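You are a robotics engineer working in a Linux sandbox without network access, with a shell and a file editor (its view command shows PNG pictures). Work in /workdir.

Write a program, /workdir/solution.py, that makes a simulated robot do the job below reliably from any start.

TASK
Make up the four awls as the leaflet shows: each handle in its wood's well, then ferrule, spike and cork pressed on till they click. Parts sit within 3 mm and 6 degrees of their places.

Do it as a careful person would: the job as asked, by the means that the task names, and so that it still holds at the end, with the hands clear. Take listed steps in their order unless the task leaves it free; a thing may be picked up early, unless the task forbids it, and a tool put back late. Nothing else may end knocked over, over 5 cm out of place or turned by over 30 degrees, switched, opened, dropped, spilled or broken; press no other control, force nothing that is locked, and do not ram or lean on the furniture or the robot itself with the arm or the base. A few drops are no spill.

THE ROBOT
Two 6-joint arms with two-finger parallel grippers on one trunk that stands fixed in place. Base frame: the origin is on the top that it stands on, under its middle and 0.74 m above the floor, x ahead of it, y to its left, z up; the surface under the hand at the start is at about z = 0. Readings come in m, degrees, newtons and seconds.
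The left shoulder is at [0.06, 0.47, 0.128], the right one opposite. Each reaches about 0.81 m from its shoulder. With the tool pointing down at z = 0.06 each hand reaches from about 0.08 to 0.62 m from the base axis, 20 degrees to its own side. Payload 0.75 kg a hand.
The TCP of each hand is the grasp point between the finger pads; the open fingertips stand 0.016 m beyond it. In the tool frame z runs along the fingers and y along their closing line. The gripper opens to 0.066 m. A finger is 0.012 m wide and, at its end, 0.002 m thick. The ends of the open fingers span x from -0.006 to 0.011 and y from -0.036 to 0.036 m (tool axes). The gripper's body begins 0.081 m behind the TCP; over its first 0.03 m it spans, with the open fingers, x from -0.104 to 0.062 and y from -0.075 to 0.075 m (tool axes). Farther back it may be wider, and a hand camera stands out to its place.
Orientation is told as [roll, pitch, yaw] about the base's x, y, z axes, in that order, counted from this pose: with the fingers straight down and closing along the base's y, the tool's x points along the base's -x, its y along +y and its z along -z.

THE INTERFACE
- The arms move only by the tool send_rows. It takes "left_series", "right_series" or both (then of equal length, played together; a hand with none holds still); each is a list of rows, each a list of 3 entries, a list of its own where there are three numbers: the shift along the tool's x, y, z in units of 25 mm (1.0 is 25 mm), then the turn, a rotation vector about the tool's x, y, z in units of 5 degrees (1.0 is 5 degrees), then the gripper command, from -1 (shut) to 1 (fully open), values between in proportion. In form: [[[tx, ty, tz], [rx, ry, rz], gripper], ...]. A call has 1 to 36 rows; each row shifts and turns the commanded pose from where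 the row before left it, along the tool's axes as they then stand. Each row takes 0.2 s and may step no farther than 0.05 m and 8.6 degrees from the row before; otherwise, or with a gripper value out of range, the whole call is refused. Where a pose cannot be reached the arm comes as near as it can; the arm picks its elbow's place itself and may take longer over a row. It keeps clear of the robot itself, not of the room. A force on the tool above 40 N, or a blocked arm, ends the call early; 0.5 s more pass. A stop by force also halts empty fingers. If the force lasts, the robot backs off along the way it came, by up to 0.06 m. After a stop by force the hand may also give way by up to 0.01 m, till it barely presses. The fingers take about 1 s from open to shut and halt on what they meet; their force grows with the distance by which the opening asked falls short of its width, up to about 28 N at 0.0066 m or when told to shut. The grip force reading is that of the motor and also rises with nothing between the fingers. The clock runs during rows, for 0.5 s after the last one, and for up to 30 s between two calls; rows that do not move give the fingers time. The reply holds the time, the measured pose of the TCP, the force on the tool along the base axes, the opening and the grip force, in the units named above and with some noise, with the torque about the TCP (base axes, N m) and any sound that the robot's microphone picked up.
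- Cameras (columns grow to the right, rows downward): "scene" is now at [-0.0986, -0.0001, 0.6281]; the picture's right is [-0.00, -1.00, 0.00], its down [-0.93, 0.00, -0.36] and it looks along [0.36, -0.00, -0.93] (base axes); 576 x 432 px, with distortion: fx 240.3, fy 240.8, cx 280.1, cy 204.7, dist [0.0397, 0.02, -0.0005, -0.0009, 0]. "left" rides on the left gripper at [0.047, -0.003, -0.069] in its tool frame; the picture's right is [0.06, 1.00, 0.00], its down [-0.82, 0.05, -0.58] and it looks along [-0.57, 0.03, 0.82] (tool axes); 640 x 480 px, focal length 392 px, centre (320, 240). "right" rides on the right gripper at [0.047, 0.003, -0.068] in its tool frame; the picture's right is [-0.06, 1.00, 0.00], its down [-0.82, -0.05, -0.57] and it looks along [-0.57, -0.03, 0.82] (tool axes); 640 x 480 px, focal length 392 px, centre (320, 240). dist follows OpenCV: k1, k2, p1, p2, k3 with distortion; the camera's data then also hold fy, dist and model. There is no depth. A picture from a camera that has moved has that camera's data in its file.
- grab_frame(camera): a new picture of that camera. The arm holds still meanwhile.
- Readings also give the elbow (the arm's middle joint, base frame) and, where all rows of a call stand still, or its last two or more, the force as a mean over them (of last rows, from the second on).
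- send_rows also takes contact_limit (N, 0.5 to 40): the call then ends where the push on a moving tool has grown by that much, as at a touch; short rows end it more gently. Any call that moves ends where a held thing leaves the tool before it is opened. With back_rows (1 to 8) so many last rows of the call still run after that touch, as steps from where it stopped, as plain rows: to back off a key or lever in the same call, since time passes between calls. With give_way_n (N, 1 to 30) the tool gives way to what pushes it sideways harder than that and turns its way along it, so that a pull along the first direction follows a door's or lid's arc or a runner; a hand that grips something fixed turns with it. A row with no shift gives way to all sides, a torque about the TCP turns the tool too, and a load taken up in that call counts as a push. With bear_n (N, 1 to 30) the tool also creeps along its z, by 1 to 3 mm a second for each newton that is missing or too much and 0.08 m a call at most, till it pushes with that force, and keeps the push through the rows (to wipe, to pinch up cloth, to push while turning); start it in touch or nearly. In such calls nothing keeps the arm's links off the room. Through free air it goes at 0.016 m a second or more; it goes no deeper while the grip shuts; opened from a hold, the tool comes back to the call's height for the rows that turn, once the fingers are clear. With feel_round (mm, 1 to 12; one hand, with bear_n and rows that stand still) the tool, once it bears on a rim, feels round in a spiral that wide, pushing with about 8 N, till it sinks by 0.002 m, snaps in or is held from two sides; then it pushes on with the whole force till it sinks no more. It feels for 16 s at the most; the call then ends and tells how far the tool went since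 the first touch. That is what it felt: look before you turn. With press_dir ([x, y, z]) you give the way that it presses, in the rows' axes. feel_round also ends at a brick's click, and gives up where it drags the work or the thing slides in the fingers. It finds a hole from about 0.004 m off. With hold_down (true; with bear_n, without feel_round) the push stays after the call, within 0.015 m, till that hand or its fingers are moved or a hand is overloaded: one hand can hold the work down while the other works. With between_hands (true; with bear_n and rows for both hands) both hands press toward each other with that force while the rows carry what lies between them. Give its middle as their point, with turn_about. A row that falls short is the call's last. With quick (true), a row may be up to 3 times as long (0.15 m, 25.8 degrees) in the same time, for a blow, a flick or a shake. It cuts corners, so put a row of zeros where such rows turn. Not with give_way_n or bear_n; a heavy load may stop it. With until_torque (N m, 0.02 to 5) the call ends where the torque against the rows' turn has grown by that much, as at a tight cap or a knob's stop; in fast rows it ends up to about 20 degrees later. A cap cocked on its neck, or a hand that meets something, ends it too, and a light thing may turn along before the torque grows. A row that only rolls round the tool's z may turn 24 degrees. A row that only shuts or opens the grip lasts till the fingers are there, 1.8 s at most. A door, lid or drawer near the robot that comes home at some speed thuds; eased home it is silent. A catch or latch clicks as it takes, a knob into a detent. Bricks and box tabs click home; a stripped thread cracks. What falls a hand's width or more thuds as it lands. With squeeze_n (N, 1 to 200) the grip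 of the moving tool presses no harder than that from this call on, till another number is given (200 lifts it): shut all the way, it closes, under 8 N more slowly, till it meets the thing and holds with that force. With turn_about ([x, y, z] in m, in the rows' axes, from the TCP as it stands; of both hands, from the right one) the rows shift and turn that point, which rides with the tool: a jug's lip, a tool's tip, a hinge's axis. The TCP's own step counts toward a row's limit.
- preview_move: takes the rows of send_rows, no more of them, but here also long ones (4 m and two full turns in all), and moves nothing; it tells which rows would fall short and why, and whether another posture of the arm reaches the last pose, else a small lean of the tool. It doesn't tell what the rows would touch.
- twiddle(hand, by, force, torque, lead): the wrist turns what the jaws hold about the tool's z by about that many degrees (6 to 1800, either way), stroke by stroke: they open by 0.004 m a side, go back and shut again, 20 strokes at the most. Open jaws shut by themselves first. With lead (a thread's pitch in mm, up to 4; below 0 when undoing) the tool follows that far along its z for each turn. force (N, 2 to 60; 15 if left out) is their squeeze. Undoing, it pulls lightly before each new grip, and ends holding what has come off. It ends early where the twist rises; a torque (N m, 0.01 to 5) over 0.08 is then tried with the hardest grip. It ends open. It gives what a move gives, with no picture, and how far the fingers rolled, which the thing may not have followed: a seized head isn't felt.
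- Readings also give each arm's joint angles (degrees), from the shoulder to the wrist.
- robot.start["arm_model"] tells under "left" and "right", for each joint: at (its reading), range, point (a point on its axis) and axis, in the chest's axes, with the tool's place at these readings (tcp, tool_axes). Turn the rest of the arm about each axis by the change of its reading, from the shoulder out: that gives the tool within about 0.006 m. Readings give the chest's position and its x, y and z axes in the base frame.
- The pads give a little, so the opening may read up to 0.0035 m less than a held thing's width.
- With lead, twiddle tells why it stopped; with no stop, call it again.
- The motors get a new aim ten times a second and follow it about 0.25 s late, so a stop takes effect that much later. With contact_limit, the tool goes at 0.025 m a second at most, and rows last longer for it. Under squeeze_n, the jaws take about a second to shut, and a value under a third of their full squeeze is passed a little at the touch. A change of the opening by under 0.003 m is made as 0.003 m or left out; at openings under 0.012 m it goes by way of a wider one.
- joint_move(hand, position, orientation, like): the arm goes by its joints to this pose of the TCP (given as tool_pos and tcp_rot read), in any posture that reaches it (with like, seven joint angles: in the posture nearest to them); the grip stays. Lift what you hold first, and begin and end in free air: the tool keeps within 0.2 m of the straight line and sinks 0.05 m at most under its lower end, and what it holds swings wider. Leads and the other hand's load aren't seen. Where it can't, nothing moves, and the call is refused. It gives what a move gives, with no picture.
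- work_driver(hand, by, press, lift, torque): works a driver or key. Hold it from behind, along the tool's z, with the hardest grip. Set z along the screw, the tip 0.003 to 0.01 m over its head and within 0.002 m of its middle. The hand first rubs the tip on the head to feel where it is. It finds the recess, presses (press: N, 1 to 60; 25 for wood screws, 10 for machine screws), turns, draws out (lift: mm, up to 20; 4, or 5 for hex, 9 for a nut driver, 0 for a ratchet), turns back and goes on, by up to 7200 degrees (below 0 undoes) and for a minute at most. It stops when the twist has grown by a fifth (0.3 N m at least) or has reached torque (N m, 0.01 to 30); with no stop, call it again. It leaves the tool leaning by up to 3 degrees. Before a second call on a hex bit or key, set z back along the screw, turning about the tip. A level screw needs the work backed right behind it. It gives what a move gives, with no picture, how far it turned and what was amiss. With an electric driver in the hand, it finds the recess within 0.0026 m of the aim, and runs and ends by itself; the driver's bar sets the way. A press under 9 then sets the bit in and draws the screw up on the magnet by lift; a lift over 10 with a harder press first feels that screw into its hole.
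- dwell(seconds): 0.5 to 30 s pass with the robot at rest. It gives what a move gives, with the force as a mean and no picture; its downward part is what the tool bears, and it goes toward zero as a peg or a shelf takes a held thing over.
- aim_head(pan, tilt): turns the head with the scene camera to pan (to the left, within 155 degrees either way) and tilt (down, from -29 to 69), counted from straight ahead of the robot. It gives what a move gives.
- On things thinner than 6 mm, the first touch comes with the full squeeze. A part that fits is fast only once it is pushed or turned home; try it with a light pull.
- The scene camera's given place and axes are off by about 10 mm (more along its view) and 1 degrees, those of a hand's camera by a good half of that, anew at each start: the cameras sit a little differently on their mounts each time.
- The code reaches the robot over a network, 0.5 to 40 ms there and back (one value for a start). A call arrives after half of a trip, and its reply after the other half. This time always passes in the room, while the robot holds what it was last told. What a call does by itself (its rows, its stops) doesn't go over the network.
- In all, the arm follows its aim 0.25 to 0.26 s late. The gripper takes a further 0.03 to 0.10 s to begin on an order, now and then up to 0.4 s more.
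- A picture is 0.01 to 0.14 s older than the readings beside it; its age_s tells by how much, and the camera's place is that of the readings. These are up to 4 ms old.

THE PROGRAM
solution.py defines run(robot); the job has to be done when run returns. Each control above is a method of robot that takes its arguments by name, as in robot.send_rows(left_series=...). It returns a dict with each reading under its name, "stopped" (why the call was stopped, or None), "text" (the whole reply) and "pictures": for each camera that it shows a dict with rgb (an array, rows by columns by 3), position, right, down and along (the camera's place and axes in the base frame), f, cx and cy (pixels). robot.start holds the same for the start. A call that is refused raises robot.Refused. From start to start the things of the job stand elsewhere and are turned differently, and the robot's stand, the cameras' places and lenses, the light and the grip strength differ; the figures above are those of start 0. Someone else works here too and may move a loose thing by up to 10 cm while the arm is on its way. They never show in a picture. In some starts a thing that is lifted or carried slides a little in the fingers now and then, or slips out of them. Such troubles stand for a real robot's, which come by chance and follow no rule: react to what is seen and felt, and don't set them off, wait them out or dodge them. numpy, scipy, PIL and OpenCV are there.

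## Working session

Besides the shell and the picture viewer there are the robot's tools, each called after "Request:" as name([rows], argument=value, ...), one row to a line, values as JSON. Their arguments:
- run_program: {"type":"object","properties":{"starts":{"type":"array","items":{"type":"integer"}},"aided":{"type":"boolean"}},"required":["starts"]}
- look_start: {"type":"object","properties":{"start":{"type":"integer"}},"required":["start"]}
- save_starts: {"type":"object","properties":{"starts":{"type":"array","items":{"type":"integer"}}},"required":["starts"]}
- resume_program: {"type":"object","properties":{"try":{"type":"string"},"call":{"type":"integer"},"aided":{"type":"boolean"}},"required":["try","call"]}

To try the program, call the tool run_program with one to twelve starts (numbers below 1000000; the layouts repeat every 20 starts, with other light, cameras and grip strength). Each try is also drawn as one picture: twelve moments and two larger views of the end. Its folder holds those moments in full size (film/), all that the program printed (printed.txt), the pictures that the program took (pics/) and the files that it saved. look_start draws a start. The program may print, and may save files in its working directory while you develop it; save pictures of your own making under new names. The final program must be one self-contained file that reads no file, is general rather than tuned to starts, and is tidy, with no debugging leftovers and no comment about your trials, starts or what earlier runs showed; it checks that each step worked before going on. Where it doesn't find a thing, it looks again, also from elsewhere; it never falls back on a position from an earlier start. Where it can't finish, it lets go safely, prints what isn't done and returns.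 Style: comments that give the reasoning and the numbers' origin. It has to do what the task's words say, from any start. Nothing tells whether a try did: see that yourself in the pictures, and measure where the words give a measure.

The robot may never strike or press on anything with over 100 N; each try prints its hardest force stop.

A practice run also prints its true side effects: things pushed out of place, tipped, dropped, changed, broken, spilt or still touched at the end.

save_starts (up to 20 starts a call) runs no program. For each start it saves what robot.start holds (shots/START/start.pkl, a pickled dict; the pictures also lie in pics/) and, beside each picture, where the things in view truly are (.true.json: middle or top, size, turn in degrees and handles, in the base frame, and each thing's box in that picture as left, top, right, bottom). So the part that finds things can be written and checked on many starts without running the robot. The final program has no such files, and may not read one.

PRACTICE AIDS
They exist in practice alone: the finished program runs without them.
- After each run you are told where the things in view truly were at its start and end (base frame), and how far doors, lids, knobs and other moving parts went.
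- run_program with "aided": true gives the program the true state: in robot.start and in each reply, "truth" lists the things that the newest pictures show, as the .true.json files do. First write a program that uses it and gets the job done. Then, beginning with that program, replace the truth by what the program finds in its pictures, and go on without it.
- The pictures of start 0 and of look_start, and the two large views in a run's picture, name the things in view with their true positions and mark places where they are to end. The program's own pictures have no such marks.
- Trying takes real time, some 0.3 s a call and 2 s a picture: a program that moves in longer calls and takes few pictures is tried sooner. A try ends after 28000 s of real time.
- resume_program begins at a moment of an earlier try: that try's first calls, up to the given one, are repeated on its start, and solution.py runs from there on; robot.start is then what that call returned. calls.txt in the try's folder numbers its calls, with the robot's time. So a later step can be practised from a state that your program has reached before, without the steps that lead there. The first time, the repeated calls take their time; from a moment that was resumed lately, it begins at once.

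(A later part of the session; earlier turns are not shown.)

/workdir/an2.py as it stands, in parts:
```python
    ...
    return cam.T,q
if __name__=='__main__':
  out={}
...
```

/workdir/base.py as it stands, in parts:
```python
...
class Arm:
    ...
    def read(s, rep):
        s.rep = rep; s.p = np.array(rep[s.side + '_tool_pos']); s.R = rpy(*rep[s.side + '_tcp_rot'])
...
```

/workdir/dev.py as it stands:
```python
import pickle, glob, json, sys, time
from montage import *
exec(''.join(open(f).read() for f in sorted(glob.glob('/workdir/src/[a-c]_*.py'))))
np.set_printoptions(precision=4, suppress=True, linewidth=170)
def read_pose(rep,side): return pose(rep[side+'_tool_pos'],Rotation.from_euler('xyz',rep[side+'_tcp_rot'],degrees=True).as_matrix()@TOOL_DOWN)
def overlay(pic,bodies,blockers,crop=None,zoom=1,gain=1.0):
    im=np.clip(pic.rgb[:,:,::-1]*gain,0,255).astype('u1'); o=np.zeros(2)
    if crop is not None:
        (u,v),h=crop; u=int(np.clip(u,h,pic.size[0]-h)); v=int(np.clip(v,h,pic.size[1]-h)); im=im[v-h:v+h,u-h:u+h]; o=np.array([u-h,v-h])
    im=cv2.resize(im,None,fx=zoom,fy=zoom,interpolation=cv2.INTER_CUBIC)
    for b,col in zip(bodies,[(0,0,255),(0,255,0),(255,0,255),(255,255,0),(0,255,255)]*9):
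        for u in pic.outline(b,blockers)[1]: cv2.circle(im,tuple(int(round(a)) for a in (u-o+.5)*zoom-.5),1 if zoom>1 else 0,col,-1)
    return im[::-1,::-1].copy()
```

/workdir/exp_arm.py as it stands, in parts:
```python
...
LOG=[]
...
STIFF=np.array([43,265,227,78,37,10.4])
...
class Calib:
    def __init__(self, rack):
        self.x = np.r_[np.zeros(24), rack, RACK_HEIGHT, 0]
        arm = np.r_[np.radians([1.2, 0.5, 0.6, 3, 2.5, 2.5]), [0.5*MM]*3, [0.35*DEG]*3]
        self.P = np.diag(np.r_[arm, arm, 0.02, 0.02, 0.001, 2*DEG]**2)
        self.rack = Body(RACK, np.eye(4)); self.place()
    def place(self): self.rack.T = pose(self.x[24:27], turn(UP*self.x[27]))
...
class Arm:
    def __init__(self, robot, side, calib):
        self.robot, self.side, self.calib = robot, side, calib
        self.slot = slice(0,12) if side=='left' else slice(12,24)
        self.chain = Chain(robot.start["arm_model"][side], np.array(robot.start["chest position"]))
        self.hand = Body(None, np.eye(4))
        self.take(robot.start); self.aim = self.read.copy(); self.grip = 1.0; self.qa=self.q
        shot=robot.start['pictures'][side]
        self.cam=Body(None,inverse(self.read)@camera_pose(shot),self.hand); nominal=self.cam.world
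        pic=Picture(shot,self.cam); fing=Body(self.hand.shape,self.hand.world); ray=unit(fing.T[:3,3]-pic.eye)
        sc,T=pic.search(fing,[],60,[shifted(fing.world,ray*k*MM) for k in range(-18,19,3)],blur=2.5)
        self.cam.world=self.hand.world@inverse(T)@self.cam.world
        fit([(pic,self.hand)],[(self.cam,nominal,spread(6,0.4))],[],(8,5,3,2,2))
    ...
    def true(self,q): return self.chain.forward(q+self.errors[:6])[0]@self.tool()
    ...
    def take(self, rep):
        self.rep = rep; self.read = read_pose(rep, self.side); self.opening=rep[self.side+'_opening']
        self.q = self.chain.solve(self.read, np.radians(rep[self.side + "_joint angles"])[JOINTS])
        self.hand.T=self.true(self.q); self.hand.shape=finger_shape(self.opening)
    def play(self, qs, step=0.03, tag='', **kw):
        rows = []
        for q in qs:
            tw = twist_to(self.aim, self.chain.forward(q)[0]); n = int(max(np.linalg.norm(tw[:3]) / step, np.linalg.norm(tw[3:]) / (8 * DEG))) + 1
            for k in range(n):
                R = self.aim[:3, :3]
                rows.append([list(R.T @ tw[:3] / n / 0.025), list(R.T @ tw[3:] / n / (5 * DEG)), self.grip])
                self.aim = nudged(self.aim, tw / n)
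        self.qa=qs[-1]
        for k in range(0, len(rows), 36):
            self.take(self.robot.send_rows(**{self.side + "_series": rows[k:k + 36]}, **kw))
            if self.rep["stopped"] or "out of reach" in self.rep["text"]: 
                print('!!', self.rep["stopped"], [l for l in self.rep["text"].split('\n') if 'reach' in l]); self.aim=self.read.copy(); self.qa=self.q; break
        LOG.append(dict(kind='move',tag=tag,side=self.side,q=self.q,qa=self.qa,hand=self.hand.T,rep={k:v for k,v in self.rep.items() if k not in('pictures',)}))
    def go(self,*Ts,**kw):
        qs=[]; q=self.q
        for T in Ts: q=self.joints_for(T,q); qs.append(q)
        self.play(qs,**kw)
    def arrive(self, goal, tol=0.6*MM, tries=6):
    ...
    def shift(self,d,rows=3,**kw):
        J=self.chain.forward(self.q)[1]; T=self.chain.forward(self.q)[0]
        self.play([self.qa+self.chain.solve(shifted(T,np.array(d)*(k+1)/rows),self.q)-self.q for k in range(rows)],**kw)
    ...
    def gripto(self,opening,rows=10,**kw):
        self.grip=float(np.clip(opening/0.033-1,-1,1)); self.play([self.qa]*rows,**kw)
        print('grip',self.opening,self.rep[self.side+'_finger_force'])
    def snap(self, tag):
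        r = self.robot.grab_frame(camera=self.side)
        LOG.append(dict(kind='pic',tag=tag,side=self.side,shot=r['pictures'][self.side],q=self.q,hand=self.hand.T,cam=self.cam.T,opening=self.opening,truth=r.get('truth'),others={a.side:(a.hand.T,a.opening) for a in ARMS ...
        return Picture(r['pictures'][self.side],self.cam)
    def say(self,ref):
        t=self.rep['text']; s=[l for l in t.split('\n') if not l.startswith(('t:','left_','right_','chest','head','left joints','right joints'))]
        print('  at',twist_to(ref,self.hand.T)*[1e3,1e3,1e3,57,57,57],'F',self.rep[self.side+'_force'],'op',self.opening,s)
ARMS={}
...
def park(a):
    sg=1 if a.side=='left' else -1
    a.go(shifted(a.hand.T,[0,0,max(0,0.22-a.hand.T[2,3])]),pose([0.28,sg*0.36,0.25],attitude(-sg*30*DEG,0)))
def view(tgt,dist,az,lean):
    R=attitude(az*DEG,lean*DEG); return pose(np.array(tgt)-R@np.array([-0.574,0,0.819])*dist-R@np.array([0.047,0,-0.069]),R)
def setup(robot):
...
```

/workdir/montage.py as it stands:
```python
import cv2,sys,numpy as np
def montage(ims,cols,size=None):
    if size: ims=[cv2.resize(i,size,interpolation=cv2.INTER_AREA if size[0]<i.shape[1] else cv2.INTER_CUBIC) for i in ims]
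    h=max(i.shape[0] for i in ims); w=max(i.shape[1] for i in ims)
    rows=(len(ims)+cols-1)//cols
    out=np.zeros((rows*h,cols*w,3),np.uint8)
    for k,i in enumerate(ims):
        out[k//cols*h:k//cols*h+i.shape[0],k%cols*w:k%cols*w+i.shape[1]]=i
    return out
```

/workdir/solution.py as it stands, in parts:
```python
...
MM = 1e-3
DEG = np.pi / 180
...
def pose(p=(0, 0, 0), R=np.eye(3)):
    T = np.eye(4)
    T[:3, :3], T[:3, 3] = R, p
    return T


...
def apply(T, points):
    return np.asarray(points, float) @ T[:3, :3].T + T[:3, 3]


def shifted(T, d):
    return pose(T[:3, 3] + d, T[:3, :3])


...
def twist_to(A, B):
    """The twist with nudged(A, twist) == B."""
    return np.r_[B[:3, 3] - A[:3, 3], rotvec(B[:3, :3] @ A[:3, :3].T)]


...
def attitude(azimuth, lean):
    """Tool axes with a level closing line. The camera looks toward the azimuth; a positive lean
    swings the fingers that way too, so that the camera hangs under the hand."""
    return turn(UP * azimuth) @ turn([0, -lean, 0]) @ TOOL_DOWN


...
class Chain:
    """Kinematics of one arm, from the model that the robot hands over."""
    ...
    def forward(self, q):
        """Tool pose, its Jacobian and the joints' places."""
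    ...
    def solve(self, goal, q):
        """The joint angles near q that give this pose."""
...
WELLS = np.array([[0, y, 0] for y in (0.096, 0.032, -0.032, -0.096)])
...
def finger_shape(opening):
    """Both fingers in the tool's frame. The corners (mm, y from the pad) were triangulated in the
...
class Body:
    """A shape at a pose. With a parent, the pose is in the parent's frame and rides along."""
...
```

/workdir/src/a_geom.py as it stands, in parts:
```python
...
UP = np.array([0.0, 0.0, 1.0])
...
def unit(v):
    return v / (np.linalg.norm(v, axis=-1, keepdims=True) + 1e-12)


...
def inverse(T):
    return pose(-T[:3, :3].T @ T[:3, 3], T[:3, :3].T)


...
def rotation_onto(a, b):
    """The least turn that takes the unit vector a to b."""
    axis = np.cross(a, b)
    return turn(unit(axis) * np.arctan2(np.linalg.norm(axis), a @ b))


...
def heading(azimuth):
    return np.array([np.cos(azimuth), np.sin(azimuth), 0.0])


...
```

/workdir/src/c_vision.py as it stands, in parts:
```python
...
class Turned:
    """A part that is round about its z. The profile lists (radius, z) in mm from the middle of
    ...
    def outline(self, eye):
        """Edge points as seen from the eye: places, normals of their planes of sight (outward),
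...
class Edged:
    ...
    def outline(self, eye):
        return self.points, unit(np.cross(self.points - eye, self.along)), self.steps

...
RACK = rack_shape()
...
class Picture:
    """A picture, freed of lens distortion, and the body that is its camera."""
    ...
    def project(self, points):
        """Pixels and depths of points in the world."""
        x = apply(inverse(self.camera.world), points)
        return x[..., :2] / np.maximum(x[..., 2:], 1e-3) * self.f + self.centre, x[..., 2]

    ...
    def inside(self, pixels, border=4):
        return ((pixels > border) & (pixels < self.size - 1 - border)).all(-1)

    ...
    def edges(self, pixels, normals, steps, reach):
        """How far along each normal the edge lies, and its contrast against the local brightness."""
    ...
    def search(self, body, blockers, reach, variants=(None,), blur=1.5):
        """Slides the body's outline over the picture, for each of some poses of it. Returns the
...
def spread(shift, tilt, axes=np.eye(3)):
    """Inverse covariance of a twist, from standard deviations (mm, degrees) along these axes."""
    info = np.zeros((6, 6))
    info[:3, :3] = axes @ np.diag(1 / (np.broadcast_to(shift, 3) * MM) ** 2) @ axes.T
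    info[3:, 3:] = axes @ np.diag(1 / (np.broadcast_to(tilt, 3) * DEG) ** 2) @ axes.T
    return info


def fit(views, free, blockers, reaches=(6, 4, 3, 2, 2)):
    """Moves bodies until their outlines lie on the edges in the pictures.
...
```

```bash
cd /workdir; python - <<'EOF'
s=open('exp_arm.py').read()
s=s.replace("LOG.append(dict(kind='move',","LOG.append(dict(state=state(),kind='move',").replace("LOG.append(dict(kind='pic',","LOG.append(dict(state=state(),kind='pic',")
s=s.replace("not l.startswith(('t:','left_','right_','chest','head','left joints','right joints'))","not l.startswith(('t:','left_','right_','chest','head pan','left joints','right joints'))")
s=s.replace("""        self.take(robot.start); self.aim""","""        if restored: self.__dict__.update(restored[side]); self.hand.T=self.true(self.q); self.cam=Body(None,self.camT,self.hand); self.hand.shape=finger_shape(self.opening); return
        self.take(robot.start); self.aim""").replace("def __init__(self, robot, side, calib):","def __init__(self, robot, side, calib, restored=None):").replace("""        self.chain = Chain(robot.start["arm_model"][side], np.array(robot.start["chest position"]))""","""        st=LOG[0]['start'] if restored else robot.start
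        self.chain = Chain(st["arm_model"][side], np.array(st["chest position"]))""")
s+='''
def state():
    d={k:dict(q=a.q,qa=a.qa,aim=a.aim,grip=a.grip,camT=a.cam.T,read=a.read,opening=a.opening,rep=None) for k,a in ARMS.items()}
    if ARMS: c=ARMS['left'].calib; d['x']=c.x.copy(); d['P']=c.P.copy()
    return d
def restore(robot,run,call):
    LOG.extend(pickle.load(open('/workdir/runs/'+run+'/log.pkl','rb'))[:call+1]); d=LOG[call]['state']
    cal=Calib([0,0]); cal.x=d['x']; cal.P=d['P']; cal.place()
    for s in('left','right'): ARMS[s]=Arm(robot,s,cal,d)
    return cal,ARMS['left'],ARMS['right']
def bearing(a,p): s=a.chain.points[0]; return np.arctan2(p[1]-s[1],p[0]-s[0])
def tip_pose(p,az,lean,depth=0.011):
    R=attitude(az,lean*DEG); return pose(np.array(p)-R@[0.003,0,depth],R)
def truth(name,near):
    T=[t for t in [e for e in LOG if e['kind']=='pic'][-1]['truth'] if name in t['name']]
    t=min(T,key=lambda t:np.linalg.norm(np.array(t['centre'][:2])-near[:2])); print('   truth',t['name'],t['centre'],t['tilt'],t['foot_top_z'])
def pick(a,G,tag,up=0.02,opening=0.035):
    a.go(shifted(G,[0,0,0.22-G[2,3]]),shifted(G,[0,0,0.05])); a.gripto(opening,3); a.snap(tag+'0')
    a.arrive(shifted(G,[0,0,up]),1*MM); a.snap(tag+'1'); a.shift([0,0,-up]); a.gripto(0); a.say(G); a.snap(tag+'2')
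    a.shift([0,0,0.21-G[2,3]],7); a.snap(tag+'3')
def press(a,ref,steps,dF=2.5,gain=0.7):
    hold=a.hand.T; q0=a.qa
    for k in range(steps):
        J=a.chain.forward(a.q)[1]; e=twist_to(a.hand.T,hold); e[2]=0; e[:2]*=max(0,1-0.4*MM/(np.linalg.norm(e[:2])+1e-9)); e[3:]*=0.5
        dq=J[:3].T@[0,0,-dF]/STIFF+gain*np.linalg.solve(J,e); r=np.array([0,0,0,0,0,1.5*DEG])
        a.play([a.qa+dq*0.5+r,a.qa+dq,a.qa+dq+r,a.qa+dq]); print((k+1)*dF,end=''); a.say(ref)
        if 'heard' in a.rep: break
    a.play([a.qa+(q0-a.qa)*k for k in(0.25,0.5,0.75,1)]); a.say(ref)
'''
open('exp_arm.py','w').write(s)
EOF
cat > exp3.py <<'EOF'

def run(robot):
  try:
    cal,L,R=setup(robot)
    well=apply(cal.rack.T,WELLS[1]); az=bearing(L,well)
    p=[0.339,0.286,0.072]; pick(L,tip_pose(p,bearing(L,p),0),'h')
    W=tip_pose([*well[:2],0.072+0.034],az,0)
    L.go(shifted(W,[0,0,0.06])); L.arrive(shifted(W,[0,0,0.005])); L.snap('h4')
    L.shift([0,0,-0.031],6); L.say(W); L.gripto(0.04); L.shift([0,0,0.03],4); L.snap('h5'); truth('boxw',well)
    L.shift([0,0,0.08],4)
    p=[0.223,0.214,0.010]; pick(L,tip_pose(p,bearing(L,p),0),'f',0.015)
    W=tip_pose([*well[:2],0.09+0.010],az,0)
    L.go(shifted(W,[0,0,0.06])); L.arrive(shifted(W,[0,0,0.004])); L.snap('f4')
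    L.shift([0,0,-0.018],6); L.say(W); L.gripto(0.03); L.shift([0,0,0.03],4); L.snap('f5'); truth('ferr',well)
    R.go(view([*well[:2],0.08],0.2,115,55)); R.snap('obs f')
    W=tip_pose([*well[:2],0.092],az,0,0.0164); L.gripto(0.0125); L.arrive(shifted(W,[0,0,0.004])); L.snap('f6'); print('call',len(LOG)-1)
    L.shift([0,0,-0.005],3); L.say(W)
    press(L,W,14); R.snap('obs f2'); truth('ferr',well)
    L.shift([0,0,0.04],4); L.snap('f7'); R.snap('obs f3'); truth('ferr',well)
    R.go(shifted(R.hand.T,[0,-0.06,0.06])); park(L)
    az=bearing(R,well)
    p=[0.394,-0.154,0.062]; R.go(shifted(R.hand.T,[0,0,0.1])); pick(R,tip_pose(p,bearing(R,p),15),'s',0.04,0.025)
    W=tip_pose([*well[:2],0.09+0.056],az,15)
    R.go(shifted(W,[0,0,0.06])); R.arrive(shifted(W,[0,0,0.008])); R.snap('s4'); truth('spike',well)
    L.go(view([*well[:2],0.11],0.22,-80,55)); L.snap('obs s'); print('call',len(LOG)-1)
    for k in range(4): R.shift([0,0,-0.008],4); R.say(W)
    L.snap('obs s2'); truth('spike',well); print('call',len(LOG)-1)
    press(R,W,12)
    L.snap('obs s3'); truth('spike',well)
    R.gripto(0.035); R.shift([0,0,0.07],4); R.snap('s5'); L.snap('obs s4'); truth('spike',well); print('call',len(LOG)-1)
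  finally:
    pickle.dump(LOG,open('log.pkl','wb')); print(' '*2000)
EOF
cat src/[a-c]_*.py exp_arm.py exp3.py > solution.py
```

```text
(no output)
```

Request:
run_program(starts=[0], aided=true)

```text
start 0: the program ran to its end; ended at 221 s after 138 calls; force stops 0; side effects: none; picture: runs/013_start0/film.png
truly, at the start (base frame, m): blackwood handle middle [0.153, 0.104, 0.04], turned 146.0 degrees; boxwood handle middle [0.339, 0.286, 0.04], turned 69.0 degrees; padauk handle middle [0.1, 0.201, 0.04], turned -155.0 degrees; purpleheart handle middle [0.224, 0.299, 0.04], turned 80.0 degrees; brass ferrule middle [0.456, 0.331, 0.007], turned -29.0 degrees; steel spike middle [0.394, -0.154, 0.052], turned 87.0 degrees; cork guard middle [0.25, -0.162, 0.008], turned -45.0 degrees; brass ferrule middle [0.187, 0.167, 0.007], turned -120.0 degrees; steel spike middle [0.392, -0.194, 0.052], turned 87.0 degrees; cork guard middle [0.385, -0.344, 0.008], turned 2.0 degrees; brass ferrule middle [0.223, 0.214, 0.007], turned -41.0 degrees; steel spike middle [0.39, -0.234, 0.052], turned 87.0 degrees; cork guard middle [0.088, -0.091, 0.008], turned -7.0 degrees; brass ferrule middle [0.253, -0.239, 0.007], turned 32.0 degrees; steel spike middle [0.389, -0.274, 0.052], turned 87.0 degrees; cork guard middle [0.187, 0.014, 0.008], turned 167.0 degrees
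truly, at the end (base frame, m): blackwood handle middle [0.153, 0.104, 0.04], turned 146.0 degrees; boxwood handle middle [0.319, 0.074, 0.051], turned 34.0 degrees; padauk handle middle [0.1, 0.201, 0.04], turned -155.0 degrees; purpleheart handle middle [0.224, 0.299, 0.04], turned 80.0 degrees; brass ferrule middle [0.456, 0.331, 0.007], turned -29.0 degrees; steel spike middle [0.275, 0.068, 0.034], turned -174.0 degrees; cork guard middle [0.25, -0.162, 0.008], turned -45.0 degrees; brass ferrule middle [0.187, 0.167, 0.007], turned -120.0 degrees; steel spike middle [0.394, -0.194, 0.052], turned 89.0 degrees; brass ferrule middle [0.321, 0.077, 0.084], turned -39.0 degrees; steel spike middle [0.392, -0.235, 0.052], turned 88.0 degrees; cork guard middle [0.088, -0.091, 0.008], turned -7.0 degrees; brass ferrule middle [0.253, -0.239, 0.007], turned 32.0 degrees; steel spike middle [0.39, -0.274, 0.052], turned 89.0 degrees; cork guard middle [0.187, 0.014, 0.008], turned 167.0 degrees; leaflet middle [0.561, 0.083, 0.133], turned -94.0 degrees
 0.0037 []
25.0  at [ -0.17  -3.18 -25.52   0.21  -0.13  -0.18] F [-0.5, 1.2, 19.3] op 0.0037 []
27.5  at [ -1.24  -4.44 -34.80  -0.32   0.13  -0.10] F [0.6, 2.5, 19.6] op 0.0037 []
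30.0  at [ -2.52  -6.47 -49.26  -1.46   0.77  -0.38] F [-7.0, -10.8, 11.6] op 0.0034 []
  at [ -0.39  -1.39 -23.57  -0.30   0.43  -0.36] F [-2.4, -3.0, -2.5] op 0.0034 []
   truth steel spike [0.308, 0.049, 0.137] 64 [0.114, 0.16]
grip 0.0353 0.1
   truth steel spike [0.275, 0.068, 0.034] 90 [0.031, 0.038]
call 138
```

```bash
cd /workdir; sed -n '23,$p' runs/013_start0/printed.txt | cut -c1-150
```

```text
grip 0.0158 27.8
  at [ 0.18 -0.37  1.25 -0.10  0.07 -0.27] F [-0.3, -0.4, 7.5] op 0.0158 []
arrive [0.66 0.67 0.18] [-0.15  0.09  0.52 -0.01 -0.07 -0.02]
  at [  0.71  -0.75 -10.70  -0.35  -0.28  -0.15] F [1.0, -2.5, 5.2] op 0.0158 []
grip 0.0298 0.0
   truth brass ferrule [0.318, 0.072, 0.084] 0 [0.077, 0.091]
grip 0.013 0.0
arrive [1.43 0.89 0.04] [ 0.04  0.00 -0.89 -0.12  0.10 -0.12]
call 75
  at [ 0.44 -0.52  1.90 -0.21 -0.32 -0.11] F [1.0, -2.2, 3.4] op 0.013 []
2.5  at [ 0.05 -0.02  0.70  0.04 -0.15 -0.11] F [0.9, -2.0, 8.7] op 0.013 []
5.0  at [-0.25  0.29  0.60  0.12 -0.09 -0.10] F [-1.8, 1.2, 7.9] op 0.013 []
7.5  at [ 0.33 -0.42  0.49 -0.26 -0.23 -0.31] F [0.0, -1.4, 15.0] op 0.013 []
10.0  at [ 0.24 -0.12  0.50 -0.13 -0.26  0.09] F [0.2, -1.8, 14.6] op 0.013 []
12.5  at [ 0.04  0.29  0.39 -0.19 -0.18  0.08] F [1.4, -0.6, 17.4] op 0.013 []
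15.0  at [ 0.24  0.08  0.30 -0.21 -0.32 -0.02] F [1.9, -5.0, 22.3] op 0.013 []
17.5  at [ 0.04  0.38  0.20 -0.21 -0.31 -0.12] F [0.4, 1.0, 21.3] op 0.013 []
20.0  at [ 0.15  0.68 -0.20 -0.12 -0.26 -0.22] F [0.8, -2.4, 23.9] op 0.013 []
22.5  at [-0.36  0.08 -0.91 -0.18 -0.18 -0.12] F [-0.5, -0.5, 26.2] op 0.013 ['heard: snap']
  at [-0.65  0.59 -0.51 -0.02 -0.06 -0.21] F [1.3, -2.6, 6.1] op 0.013 []
   truth brass ferrule [0.318, 0.073, 0.083] 1 [0.076, 0.09]
   truth brass ferrule [0.318, 0.072, 0.083] 0 [0.076, 0.09]
grip 0.0245 0.1
arrive [1.24 1.35 0.13] [-0.07  0.11 -0.81  0.02 -0.04  0.05]
grip 0.0037 27.9
  at [ 1.11  0.05  2.78  0.29 -0.07 -0.30] F [-1.3, -0.3, 3.5] op 0.0037 []
arrive [0.48 0.65 0.68 0.92 0.92 0.73] [-0.58  0.44  3.19  0.51 -0.19  0.00]
   truth steel spike [0.321, 0.075, 0.138] 1 [0.092, 0.184]
call 115
  at [ 0.80 -0.62  2.60 -0.06 -0.01 -0.14] F [4.2, 9.6, 5.6] op 0.0037 []
  at [ 1.12 -0.02  2.67  0.66 -0.35 -0.17] F [3.1, 7.4, 9.3] op 0.0037 []
  at [ 0.85 -0.60  2.24  1.47 -0.72 -0.11] F [3.0, 6.3, 11.5] op 0.0037 []
  at [ 0.58 -0.99  2.00  2.19 -1.06 -0.25] F [1.9, 5.9, 14.1] op 0.0037 []
   truth steel spike [0.321, 0.075, 0.136] 1 [0.09, 0.182]
call 120
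2.5  at [ 0.68 -1.19  1.90  2.44 -0.98 -0.80] F [2.8, 5.2, 15.1] op 0.0037 []
5.0  at [-0.14 -2.79  2.01  2.08 -0.81 -0.59] F [-2.3, -5.4, 10.1] op 0.0037 []
7.5  at [-0.35 -2.79  1.82  1.60 -0.68 -0.50] F [-2.9, -5.9, 12.3] op 0.0037 []
10.0  at [-0.34 -2.39  1.42  1.78 -0.77 -0.51] F [1.1, 1.6, 18.7] op 0.0037 []
12.5  at [-0.25 -2.58  0.24  1.65 -0.59 -0.18] F [0.7, 2.3, 20.5] op 0.0037 []
15.0  at [-0.75 -3.56 -2.85  1.29 -0.42 -0.18] F [-2.0, -3.4, 17.6] op 0.0037 []
17.5  at [-0.43 -3.15 -7.94  0.79 -0.30 -0.31] F [-4.3, -8.5, 16.1] op 0.0037 []
20.0  at [ -1.01  -2.93 -14.63   0.48  -0.25  -0.25] F [0.6, -0.8, 19.3] op 0.0037 []
22.5  at [ -0.88  -2.89 -21.32   0.43  -0.12  -0.24] F [-0.5, -3.1, 19.8] op 0.0037 []
25.0  at [ -0.17  -3.18 -25.52   0.21  -0.13  -0.18] F [-0.5, 1.2, 19.3] op 0.0037 []
27.5  at [ -1.24  -4.44 -34.80  -0.32   0.13  -0.10] F [0.6, 2.5, 19.6] op 0.0037 []
30.0  at [ -2.52  -6.47 -49.26  -1.46   0.77  -0.38] F [-7.0, -10.8, 11.6] op 0.0034 []
  at [ -0.39  -1.39 -23.57  -0.30   0.43  -0.36] F [-2.4, -3.0, -2.5] op 0.0034 []
   truth steel spike [0.308, 0.049, 0.137] 64 [0.114, 0.16]
grip 0.0353 0.1
   truth steel spike [0.275, 0.068, 0.034] 90 [0.031, 0.038]
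call 138
                                                                                                                                                      
```

```bash
cd /workdir; cat >> dev.py <<'EOF'
def logpic(e):
    hand=Body(finger_shape(e['opening']),e['hand']); cam=Body(None,e['cam'],hand); return Picture(e['shot'],cam),hand
def getpic(L,tag,k=-1): return logpic([e for e in L if e['kind']=='pic' and e['tag']==tag][k])
def section(pic,T,half,z0,z1,res=8,gain=1.0):
    """picture mapped on the plane through the axis of T facing the camera; grid in mm"""
    z=T[:3,2]; x=unit(np.cross(z,pic.eye-T[:3,3]))
    u,v=np.meshgrid(np.arange(-half*res,half*res+1)/res,np.arange(z1*res,z0*res-1,-1)/res)
    P=T[:3,3]+u[...,None]*MM*x+v[...,None]*MM*z; px=pic.project(P)[0].astype('f4')
    im=np.clip(cv2.remap(pic.rgb,px[...,0],px[...,1],cv2.INTER_CUBIC)[:,:,::-1]*gain,0,255).astype('u1')
    for k in range(z0,z1+1):
        y=(z1-k)*res; cv2.line(im,(0,y),(12 if k%5==0 else 4,y),(255,255,255))
        if k%10==0: cv2.putText(im,str(k),(14,y+4),0,0.4,(255,255,255))
    for k in range(-half,half+1): xx=(k+half)*res; cv2.line(im,(xx,im.shape[0]-1),(xx,im.shape[0]-(12 if k%5==0 else 4)),(255,255,255))
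    return im
def hcat(ims):
    h=max(i.shape[0] for i in ims); return np.hstack([np.pad(i,((0,h-i.shape[0]),(0,4),(0,0))) for i in ims])
EOF
cat > an7.py <<'EOF'
from dev import *
A=pickle.load(open('runs/012_start0/log.pkl','rb')); B=pickle.load(open('runs/013_start0/log.pkl','rb'))
T=pose([0.318,0.0725,0.010]); ims=[]
ims.append(section(getpic(A,'obs f')[0],T,22,10,105,10))
ims.append(section(getpic(B,'obs f')[0],T,22,10,105,10))
ims.append(section(getpic(A,'obs s4')[0],T,22,60,155,10))
ims.append(section(getpic(B,'obs f')[0],pose([0.153,0.104,0]),22,-8,87,10,2))
cv2.imwrite('v/sec.png',hcat(ims))
EOF
python an7.py
```

```text
(no output)
```

View /workdir/v/sec.png

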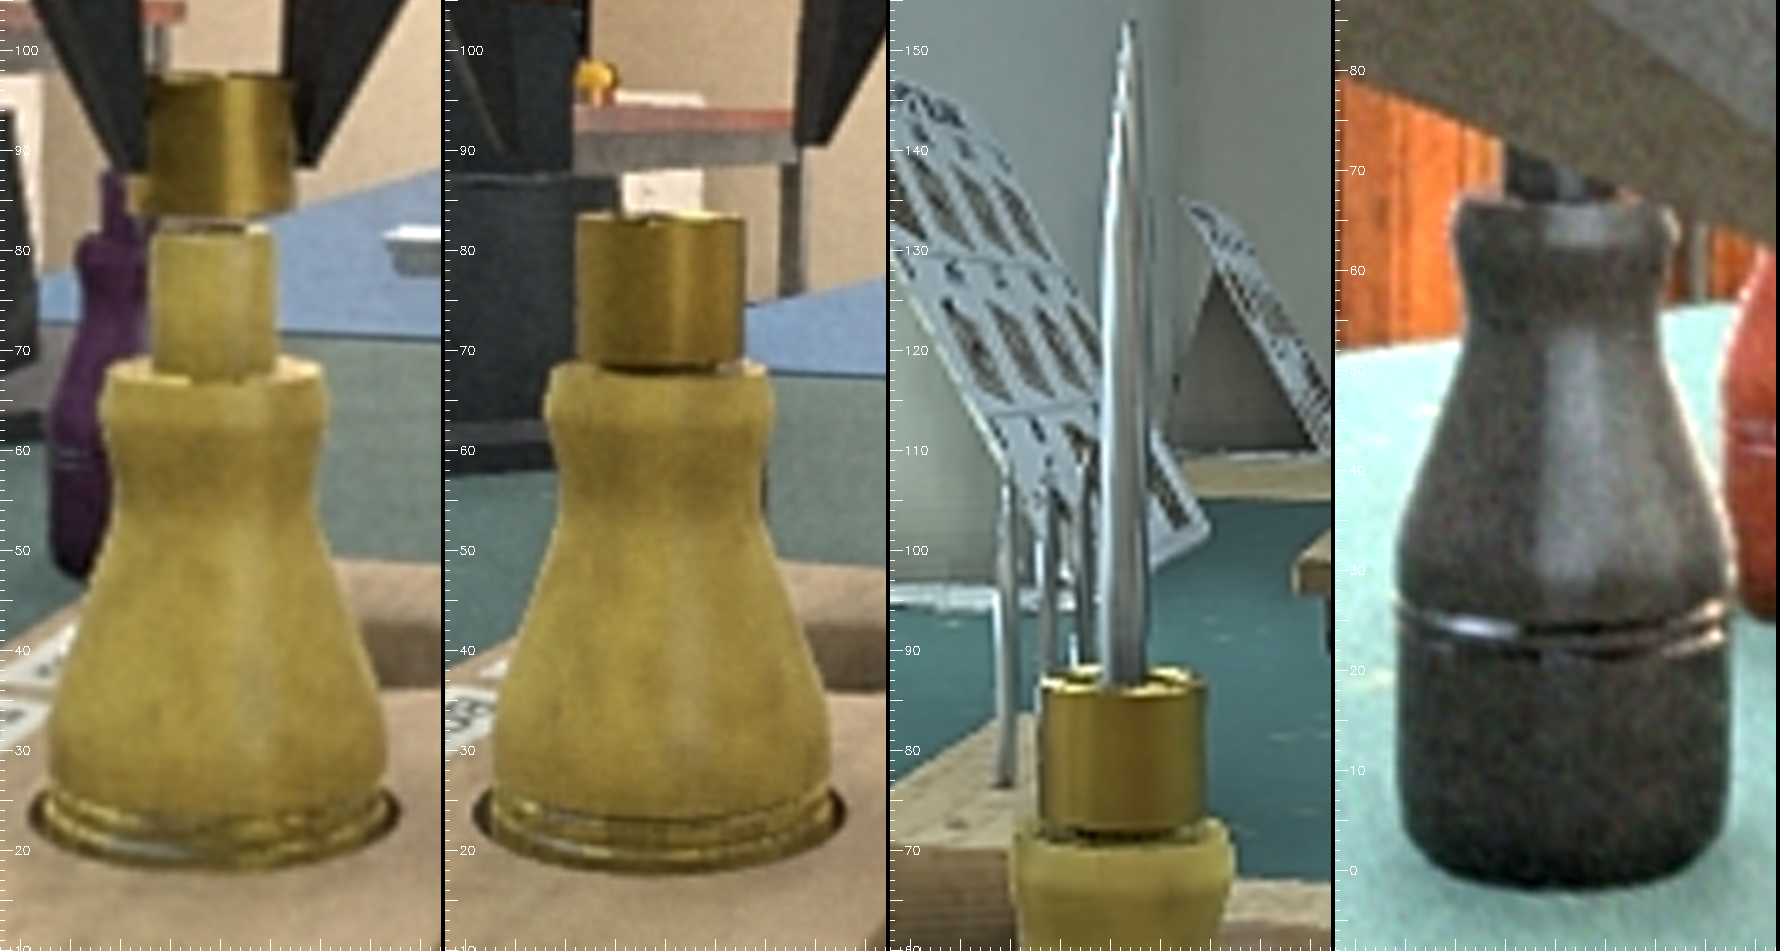

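```bash
cd /workdir; cat > prof.py <<'EOF'
from dev import *
def refine(profile,views,fixed,iters=4,sd=0.5):
    """views: (pic,T,info,blockers). fixed: set of (vertex,coord)."""
    prof=[list(p) for p in profile]; P0=np.array([p[:2] for p in prof],float); n=len(prof)
    Ts=[v[1] for v in views]
    for it in range(iters):
        shape=Turned(prof); P=np.array([p[:2] for p in prof],float)
        H=np.zeros((2*n,2*n)); g=np.zeros(2*n); tot=[]
        for k,(pic,T0,info,bl) in enumerate(views):
            b=Body(shape,Ts[k]); q,C=fit([(pic,b)],[(b,T0,info)],bl,(5,3,2,2)); Ts[k]=b.T
            if q[0][0]<0.55: continue
            pts,px,nr,gain,steps=pic.outline(b,bl); miss,con=pic.edges(px,nr,steps,2.5)
            loc=apply(inverse(b.T),pts)*1e3; rz=np.c_[np.hypot(loc[:,0],loc[:,1]),loc[:,2]]
            d=P[1:]-P[:-1]; t=np.clip(((rz[:,None]-P[:-1])*d).sum(2)/(d**2).sum(1),0,1); dist=np.linalg.norm(P[:-1]+t[...,None]*d-rz[:,None],axis=2)
            i=dist.argmin(1); t=t[np.arange(len(i)),i]
            rad=unit(np.c_[loc[:,:2],0*t])@b.T[:3,:3].T; G=np.c_[(gain*rad).sum(1),gain@b.T[:3,2]]*MM
            A=np.zeros((len(t),n,2)); A[np.arange(len(t)),i]=G*(1-t)[:,None]; A[np.arange(len(t)),i+1]+=G*t[:,None]; A=A.reshape(len(t),-1)
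            B=np.c_[gain,np.cross(pts-b.T[:3,3],gain)]
            w=np.clip((con-0.015)/0.05,0,1)/(1+(miss/0.8)**2)**2*min(1,80/len(t))/0.35**2
            Hb=B.T@(B*w[:,None])+info; AB=A.T@(B*w[:,None])
            H+=A.T@(A*w[:,None])-AB@np.linalg.solve(Hb,AB.T); g+=A.T@(w*miss)-AB@np.linalg.solve(Hb,B.T@(w*miss)+info@twist_to(b.T,T0))
            tot.append(q[0][0])
        pr=np.full((n,2),1/sd**2)
        for v,c in fixed: pr[v,c]=1e8
        pr=pr.ravel(); step=np.linalg.solve(H+np.diag(pr),g+pr*(P0-P).ravel()).reshape(n,2)
        for p,s in zip(prof,step): p[0]=round(p[0]+s[0],2); p[1]=round(p[1]+s[1],2)
        print(len(tot),'views',np.mean(tot).round(3),np.abs(step).max().round(2))
    print([tuple(float(x) if not isinstance(x,str) else x for x in p) for p in prof])
    return prof,Ts
def collect(name,shape,lying=False,maxd=0.2,runs=('012_start0','013_start0')):
    V=[]
    for r in runs:
        L=pickle.load(open(f'runs/{r}/log.pkl','rb'))
        for e in L:
            if e['kind']!='pic': continue
            pic,hand=logpic(e)
            for t in e['truth']:
                if name not in t['name'] or 'box' not in t: continue
                c=np.array(t['centre'])
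                if np.linalg.norm(c-pic.eye)>maxd or not pic.inside(pic.project(c)[0],20): continue
                if lying: u=unit(heading(t['yaw']*DEG)+[0,0,-0.052]); T=pose(c-u*shape.height/2,rotation_onto(UP,u))
                elif t['tilt']>2: continue
                else: T=pose(c-UP*shape.height/2)
                bl=[hand,Body(RACK,e['rack'])]; b=Body(shape,T)
                sc,b.T=pic.search(b,bl,14)
                if sc>0.35: V.append((pic,b.T,spread(2,1.0),bl))
    return V
def show(shape,V,Ts,name,h=70,zoom=3,n=15):
    ims=[]
    for k in np.linspace(0,len(V)-1,min(n,len(V))).astype(int):
        pic,_,_,bl=V[k]; b=Body(shape,Ts[k]); ims.append(overlay(pic,[b],bl,(pic.project(apply(b.T,[0,0,shape.height/2]))[0],h),zoom,1.5))
    cv2.imwrite(f'v/{name}.png',montage(ims,5,(380,380)))
if __name__=='__main__':
    H=[(0,0),(12.5,0),(15.5,2),(16.7,6),(17,20),(17,29),(16.3,34),(13.3,44),(10.3,53),(10,57),(11.2,62),(11.2,64),(10.4,66),(6.2,66),(6.2,79),(5.4,80),(3.8,80),(2.75,78.6,1),(2.75,56),(0,56)]
    V=collect('handle',Turned(H),maxd=0.27); print(len(V))
    fx=[(0,0),(0,1),(1,1),(4,0),(4,1),(15,1),(16,1),(18,0),(18,1),(19,0),(19,1)]+[(k,1) for k in(3,5,6,7,8,9)]
    prof,Ts=refine(H,V,fx); show(Turned(prof),V,Ts,'prof',110,2)
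EOF
time python prof.py
```

```text
0
0 views nan 0.0
0 views nan 0.0
0 views nan 0.0
0 views nan 0.0
[(0.0, 0.0), (12.5, 0.0), (15.5, 2.0), (16.7, 6.0), (17.0, 20.0), (17.0, 29.0), (16.3, 34.0), (13.3, 44.0), (10.3, 53.0), (10.0, 57.0), (11.2, 62.0), (11.2, 64.0), (10.4, 66.0), (6.2, 66.0), (6.2, 79.0), (5.4, 80.0), (3.8, 80.0), (2.75, 78.6, 1.0), (2.75, 56.0), (0.0, 56.0)]
numpy/_core/fromnumeric.py:3860: RuntimeWarning: Mean of empty slice.
  return _methods._mean(a, axis=axis, dtype=dtype,
numpy/_core/_methods.py:144: RuntimeWarning: invalid value encountered in scalar divide
  ret = ret.dtype.type(ret / rcount)
Traceback (most recent call last):
  File "/workdir/prof.py", line 57, in <module>
    prof,Ts=refine(H,V,fx); show(Turned(prof),V,Ts,'prof',110,2)
                            ~~~~^^^^^^^^^^^^^^^^^^^^^^^^^^^^^^^^
  File "/workdir/prof.py", line 52, in show
    cv2.imwrite(f'v/{name}.png',montage(ims,5,(380,380)))
                                ~~~~~~~^^^^^^^^^^^^^^^^^
  File "/workdir/montage.py", line 4, in montage
    h=max(i.shape[0] for i in ims); w=max(i.shape[1] for i in ims)
ValueError: max() iterable argument is empty

real	0m0.465s
user	0m0.552s
sys	0m0.106s
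```

View /workdir/v/prof.png

```text
The path /workdir/v/prof.png does not exist. Please provide a valid path.
```

```bash
cd /workdir; python - <<'EOF'
import pickle
L=pickle.load(open('runs/013_start0/log.pkl','rb'))
e=[e for e in L if e['kind']=='pic'][10]; print(e['tag'],e['truth'][:3])
EOF
sed -i "s/ or 'box' not in t: continue/: continue/" prof.py; time python prof.py
```

```text
h0 [{'name': 'blackwood handle', 'centre': [0.153, 0.104, 0.04], 'size': [0.034, 0.034, 0.08], 'yaw': 146.0, 'tilt': 0, 'foot_top_z': [0.0, 0.08]}, {'name': 'boxwood handle', 'centre': [0.339, 0.286, 0.04], 'size': [0.034, 0.034, 0.08], 'yaw': 69.0, 'tilt': 0, 'foot_top_z': [0.0, 0.08]}, {'name': 'padauk handle', 'centre': [0.1, 0.201, 0.04], 'size': [0.034, 0.034, 0.08], 'yaw': -155.0, 'tilt': 0, 'foot_top_z': [0.0, 0.08]}]
36
36 views 0.816 0.29
36 views 0.839 0.19
36 views 0.856 0.13
36 views 0.863 0.08
[(0.0, 0.0), (12.5, -0.0), (15.65, 1.57), (16.9, 6.0), (17.0, 20.0), (17.04, 29.0), (16.37, 34.0), (12.78, 44.0), (10.01, 53.0), (10.24, 57.0), (11.46, 62.07), (11.12, 63.91), (10.66, 65.85), (6.23, 66.02), (6.31, 78.86), (5.49, 80.0), (3.39, 80.0), (2.62, 78.99, 1.0), (2.75, 56.0), (0.0, 56.0)]
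real	0m5.613s
user	0m5.288s
sys	0m0.411s
```

View /workdir/v/prof.png

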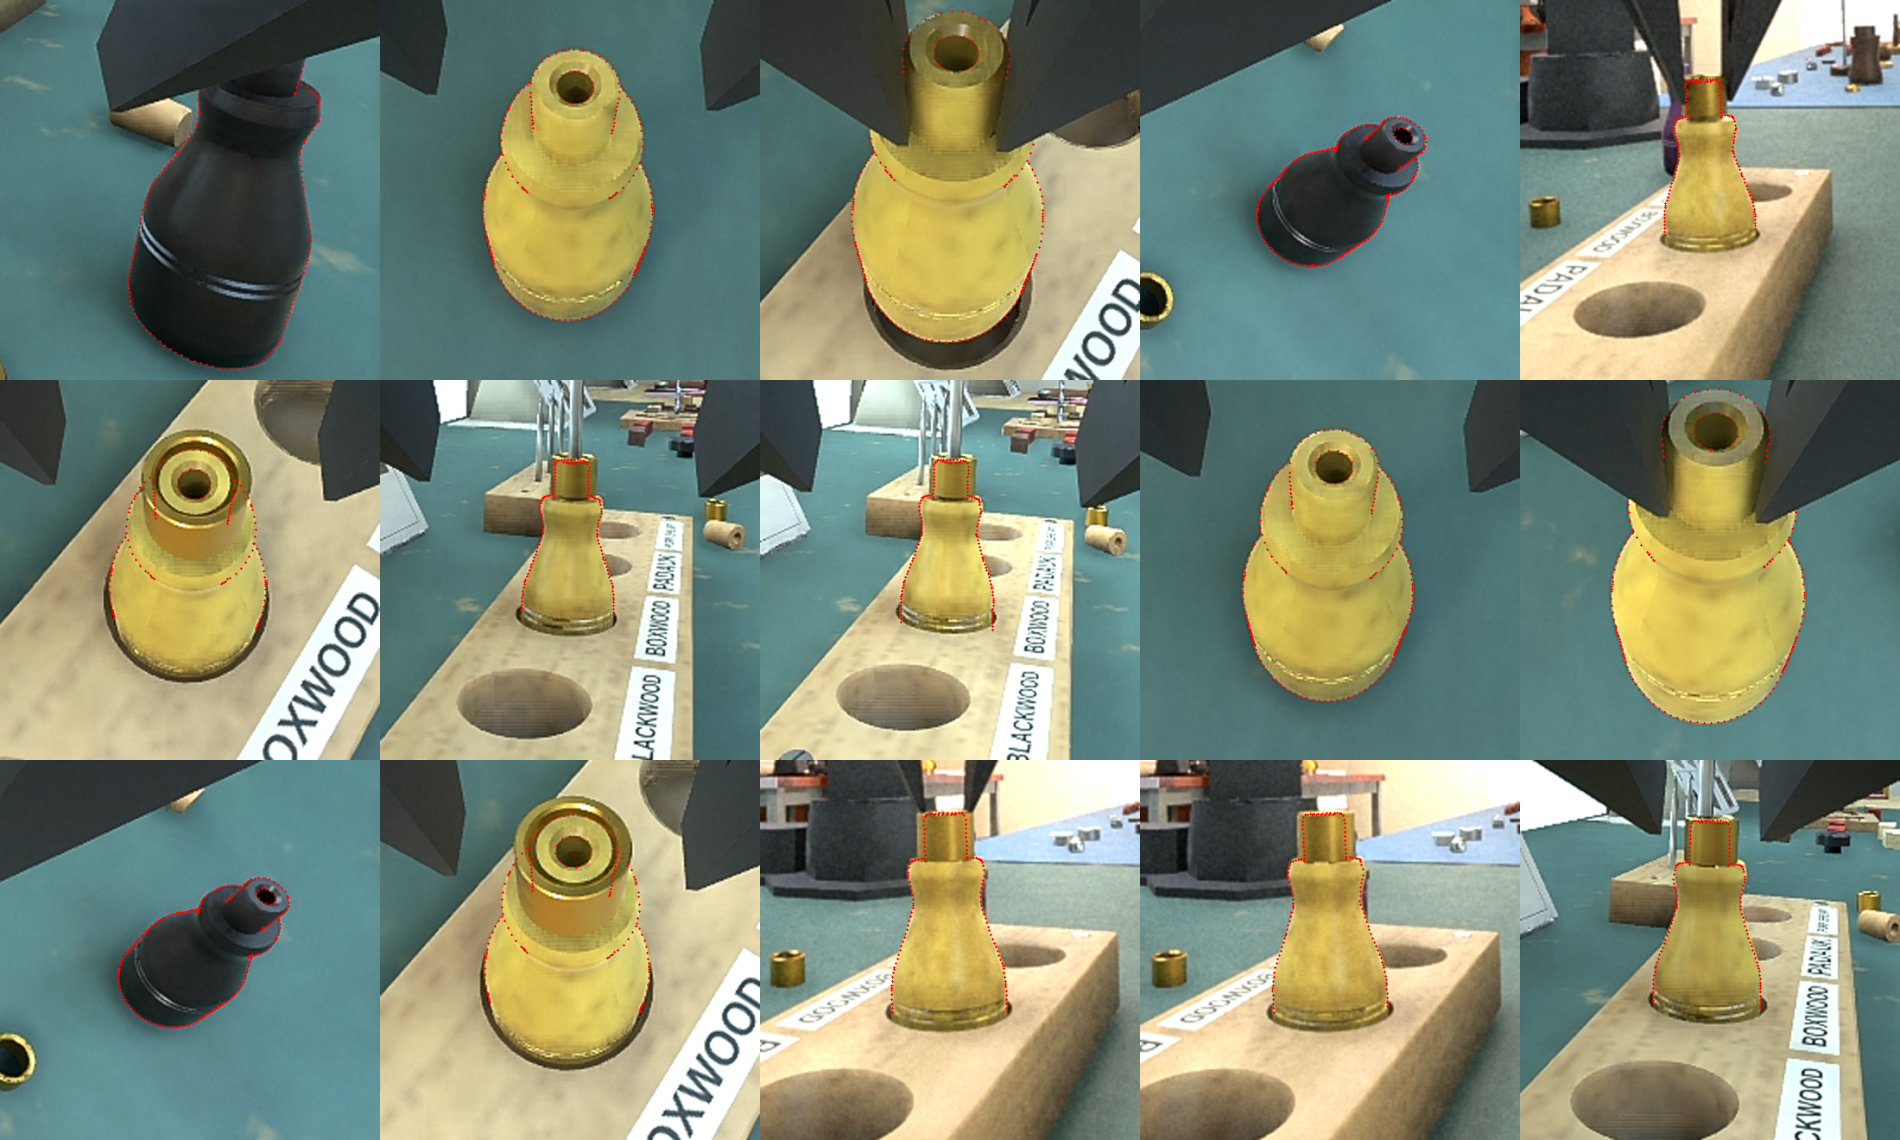

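```bash
cd /workdir; cat > prof2.py <<'EOF'
from prof import *
F=[(7.2,0),(7.8,0),(8.2,0.5),(8.2,13.5),(7.8,14),(7.0,14),(6.5,13.4),(6.5,0.6),(7.2,0)]
V=[v for v in collect('ferrule',Turned(F),maxd=0.2) if v[1][2,3]<0.02 or v[1][2,3]>0.088]; print(len(V))
fx=[(0,0),(0,1),(1,1),(4,1),(5,1),(8,0),(8,1),(7,0),(7,1)]
prof,Ts=refine(F,V,fx); ims=[]
for k in np.linspace(0,len(V)-1,10).astype(int):
    pic,_,_,bl=V[k]; b=Body(Turned(prof),Ts[k]); ims.append(overlay(pic,[b],bl,(pic.project(apply(b.T,[0,0,0.007]))[0],60),3,1.5))
C=[(0,15),(2.5,15),(2.5,1),(3.5,0,1),(7.7,0,1),(8.5,1),(7.3,23),(6.5,24),(0,24)]
V=collect('cork',Turned(C),True,maxd=0.26); print(len(V))
V=[(p,T,spread(2,3),bl) for p,T,_,bl in V]
fx=[(0,0),(0,1),(1,0),(1,1),(3,1),(4,1),(7,1),(8,0),(8,1)]
prof,Ts=refine(C,V,fx)
for k in np.linspace(0,len(V)-1,5).astype(int):
    pic,_,_,bl=V[k]; b=Body(Turned(prof),Ts[k]); ims.append(overlay(pic,[b],bl,(pic.project(apply(b.T,[0,0,0.012]))[0],40),5,1.5))
cv2.imwrite('v/prof.png',montage(ims,5,(380,380)))
EOF
time python prof2.py
```

```text
16
16 views 0.953 0.43
16 views 0.954 0.08
16 views 0.96 0.51
16 views 0.962 0.01
[(7.2, 0.0), (7.8, 0.0), (8.47, 0.16), (8.39, 13.75), (8.13, 14.0), (7.09, 14.0), (6.8, 13.65), (6.5, 0.6), (7.2, -0.0)]
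10
10 views 0.941 0.36
10 views 0.944 0.18
10 views 0.942 0.07
10 views 0.941 0.03
[(0.0, 15.0), (2.5, 15.0), (2.5, 1.0), (3.88, -0.0, 1.0), (8.32, -0.0, 1.0), (8.93, 1.28), (7.65, 22.6), (6.8, 24.0), (-0.0, 24.0)]
real	0m3.339s
user	0m3.104s
sys	0m0.261s
```

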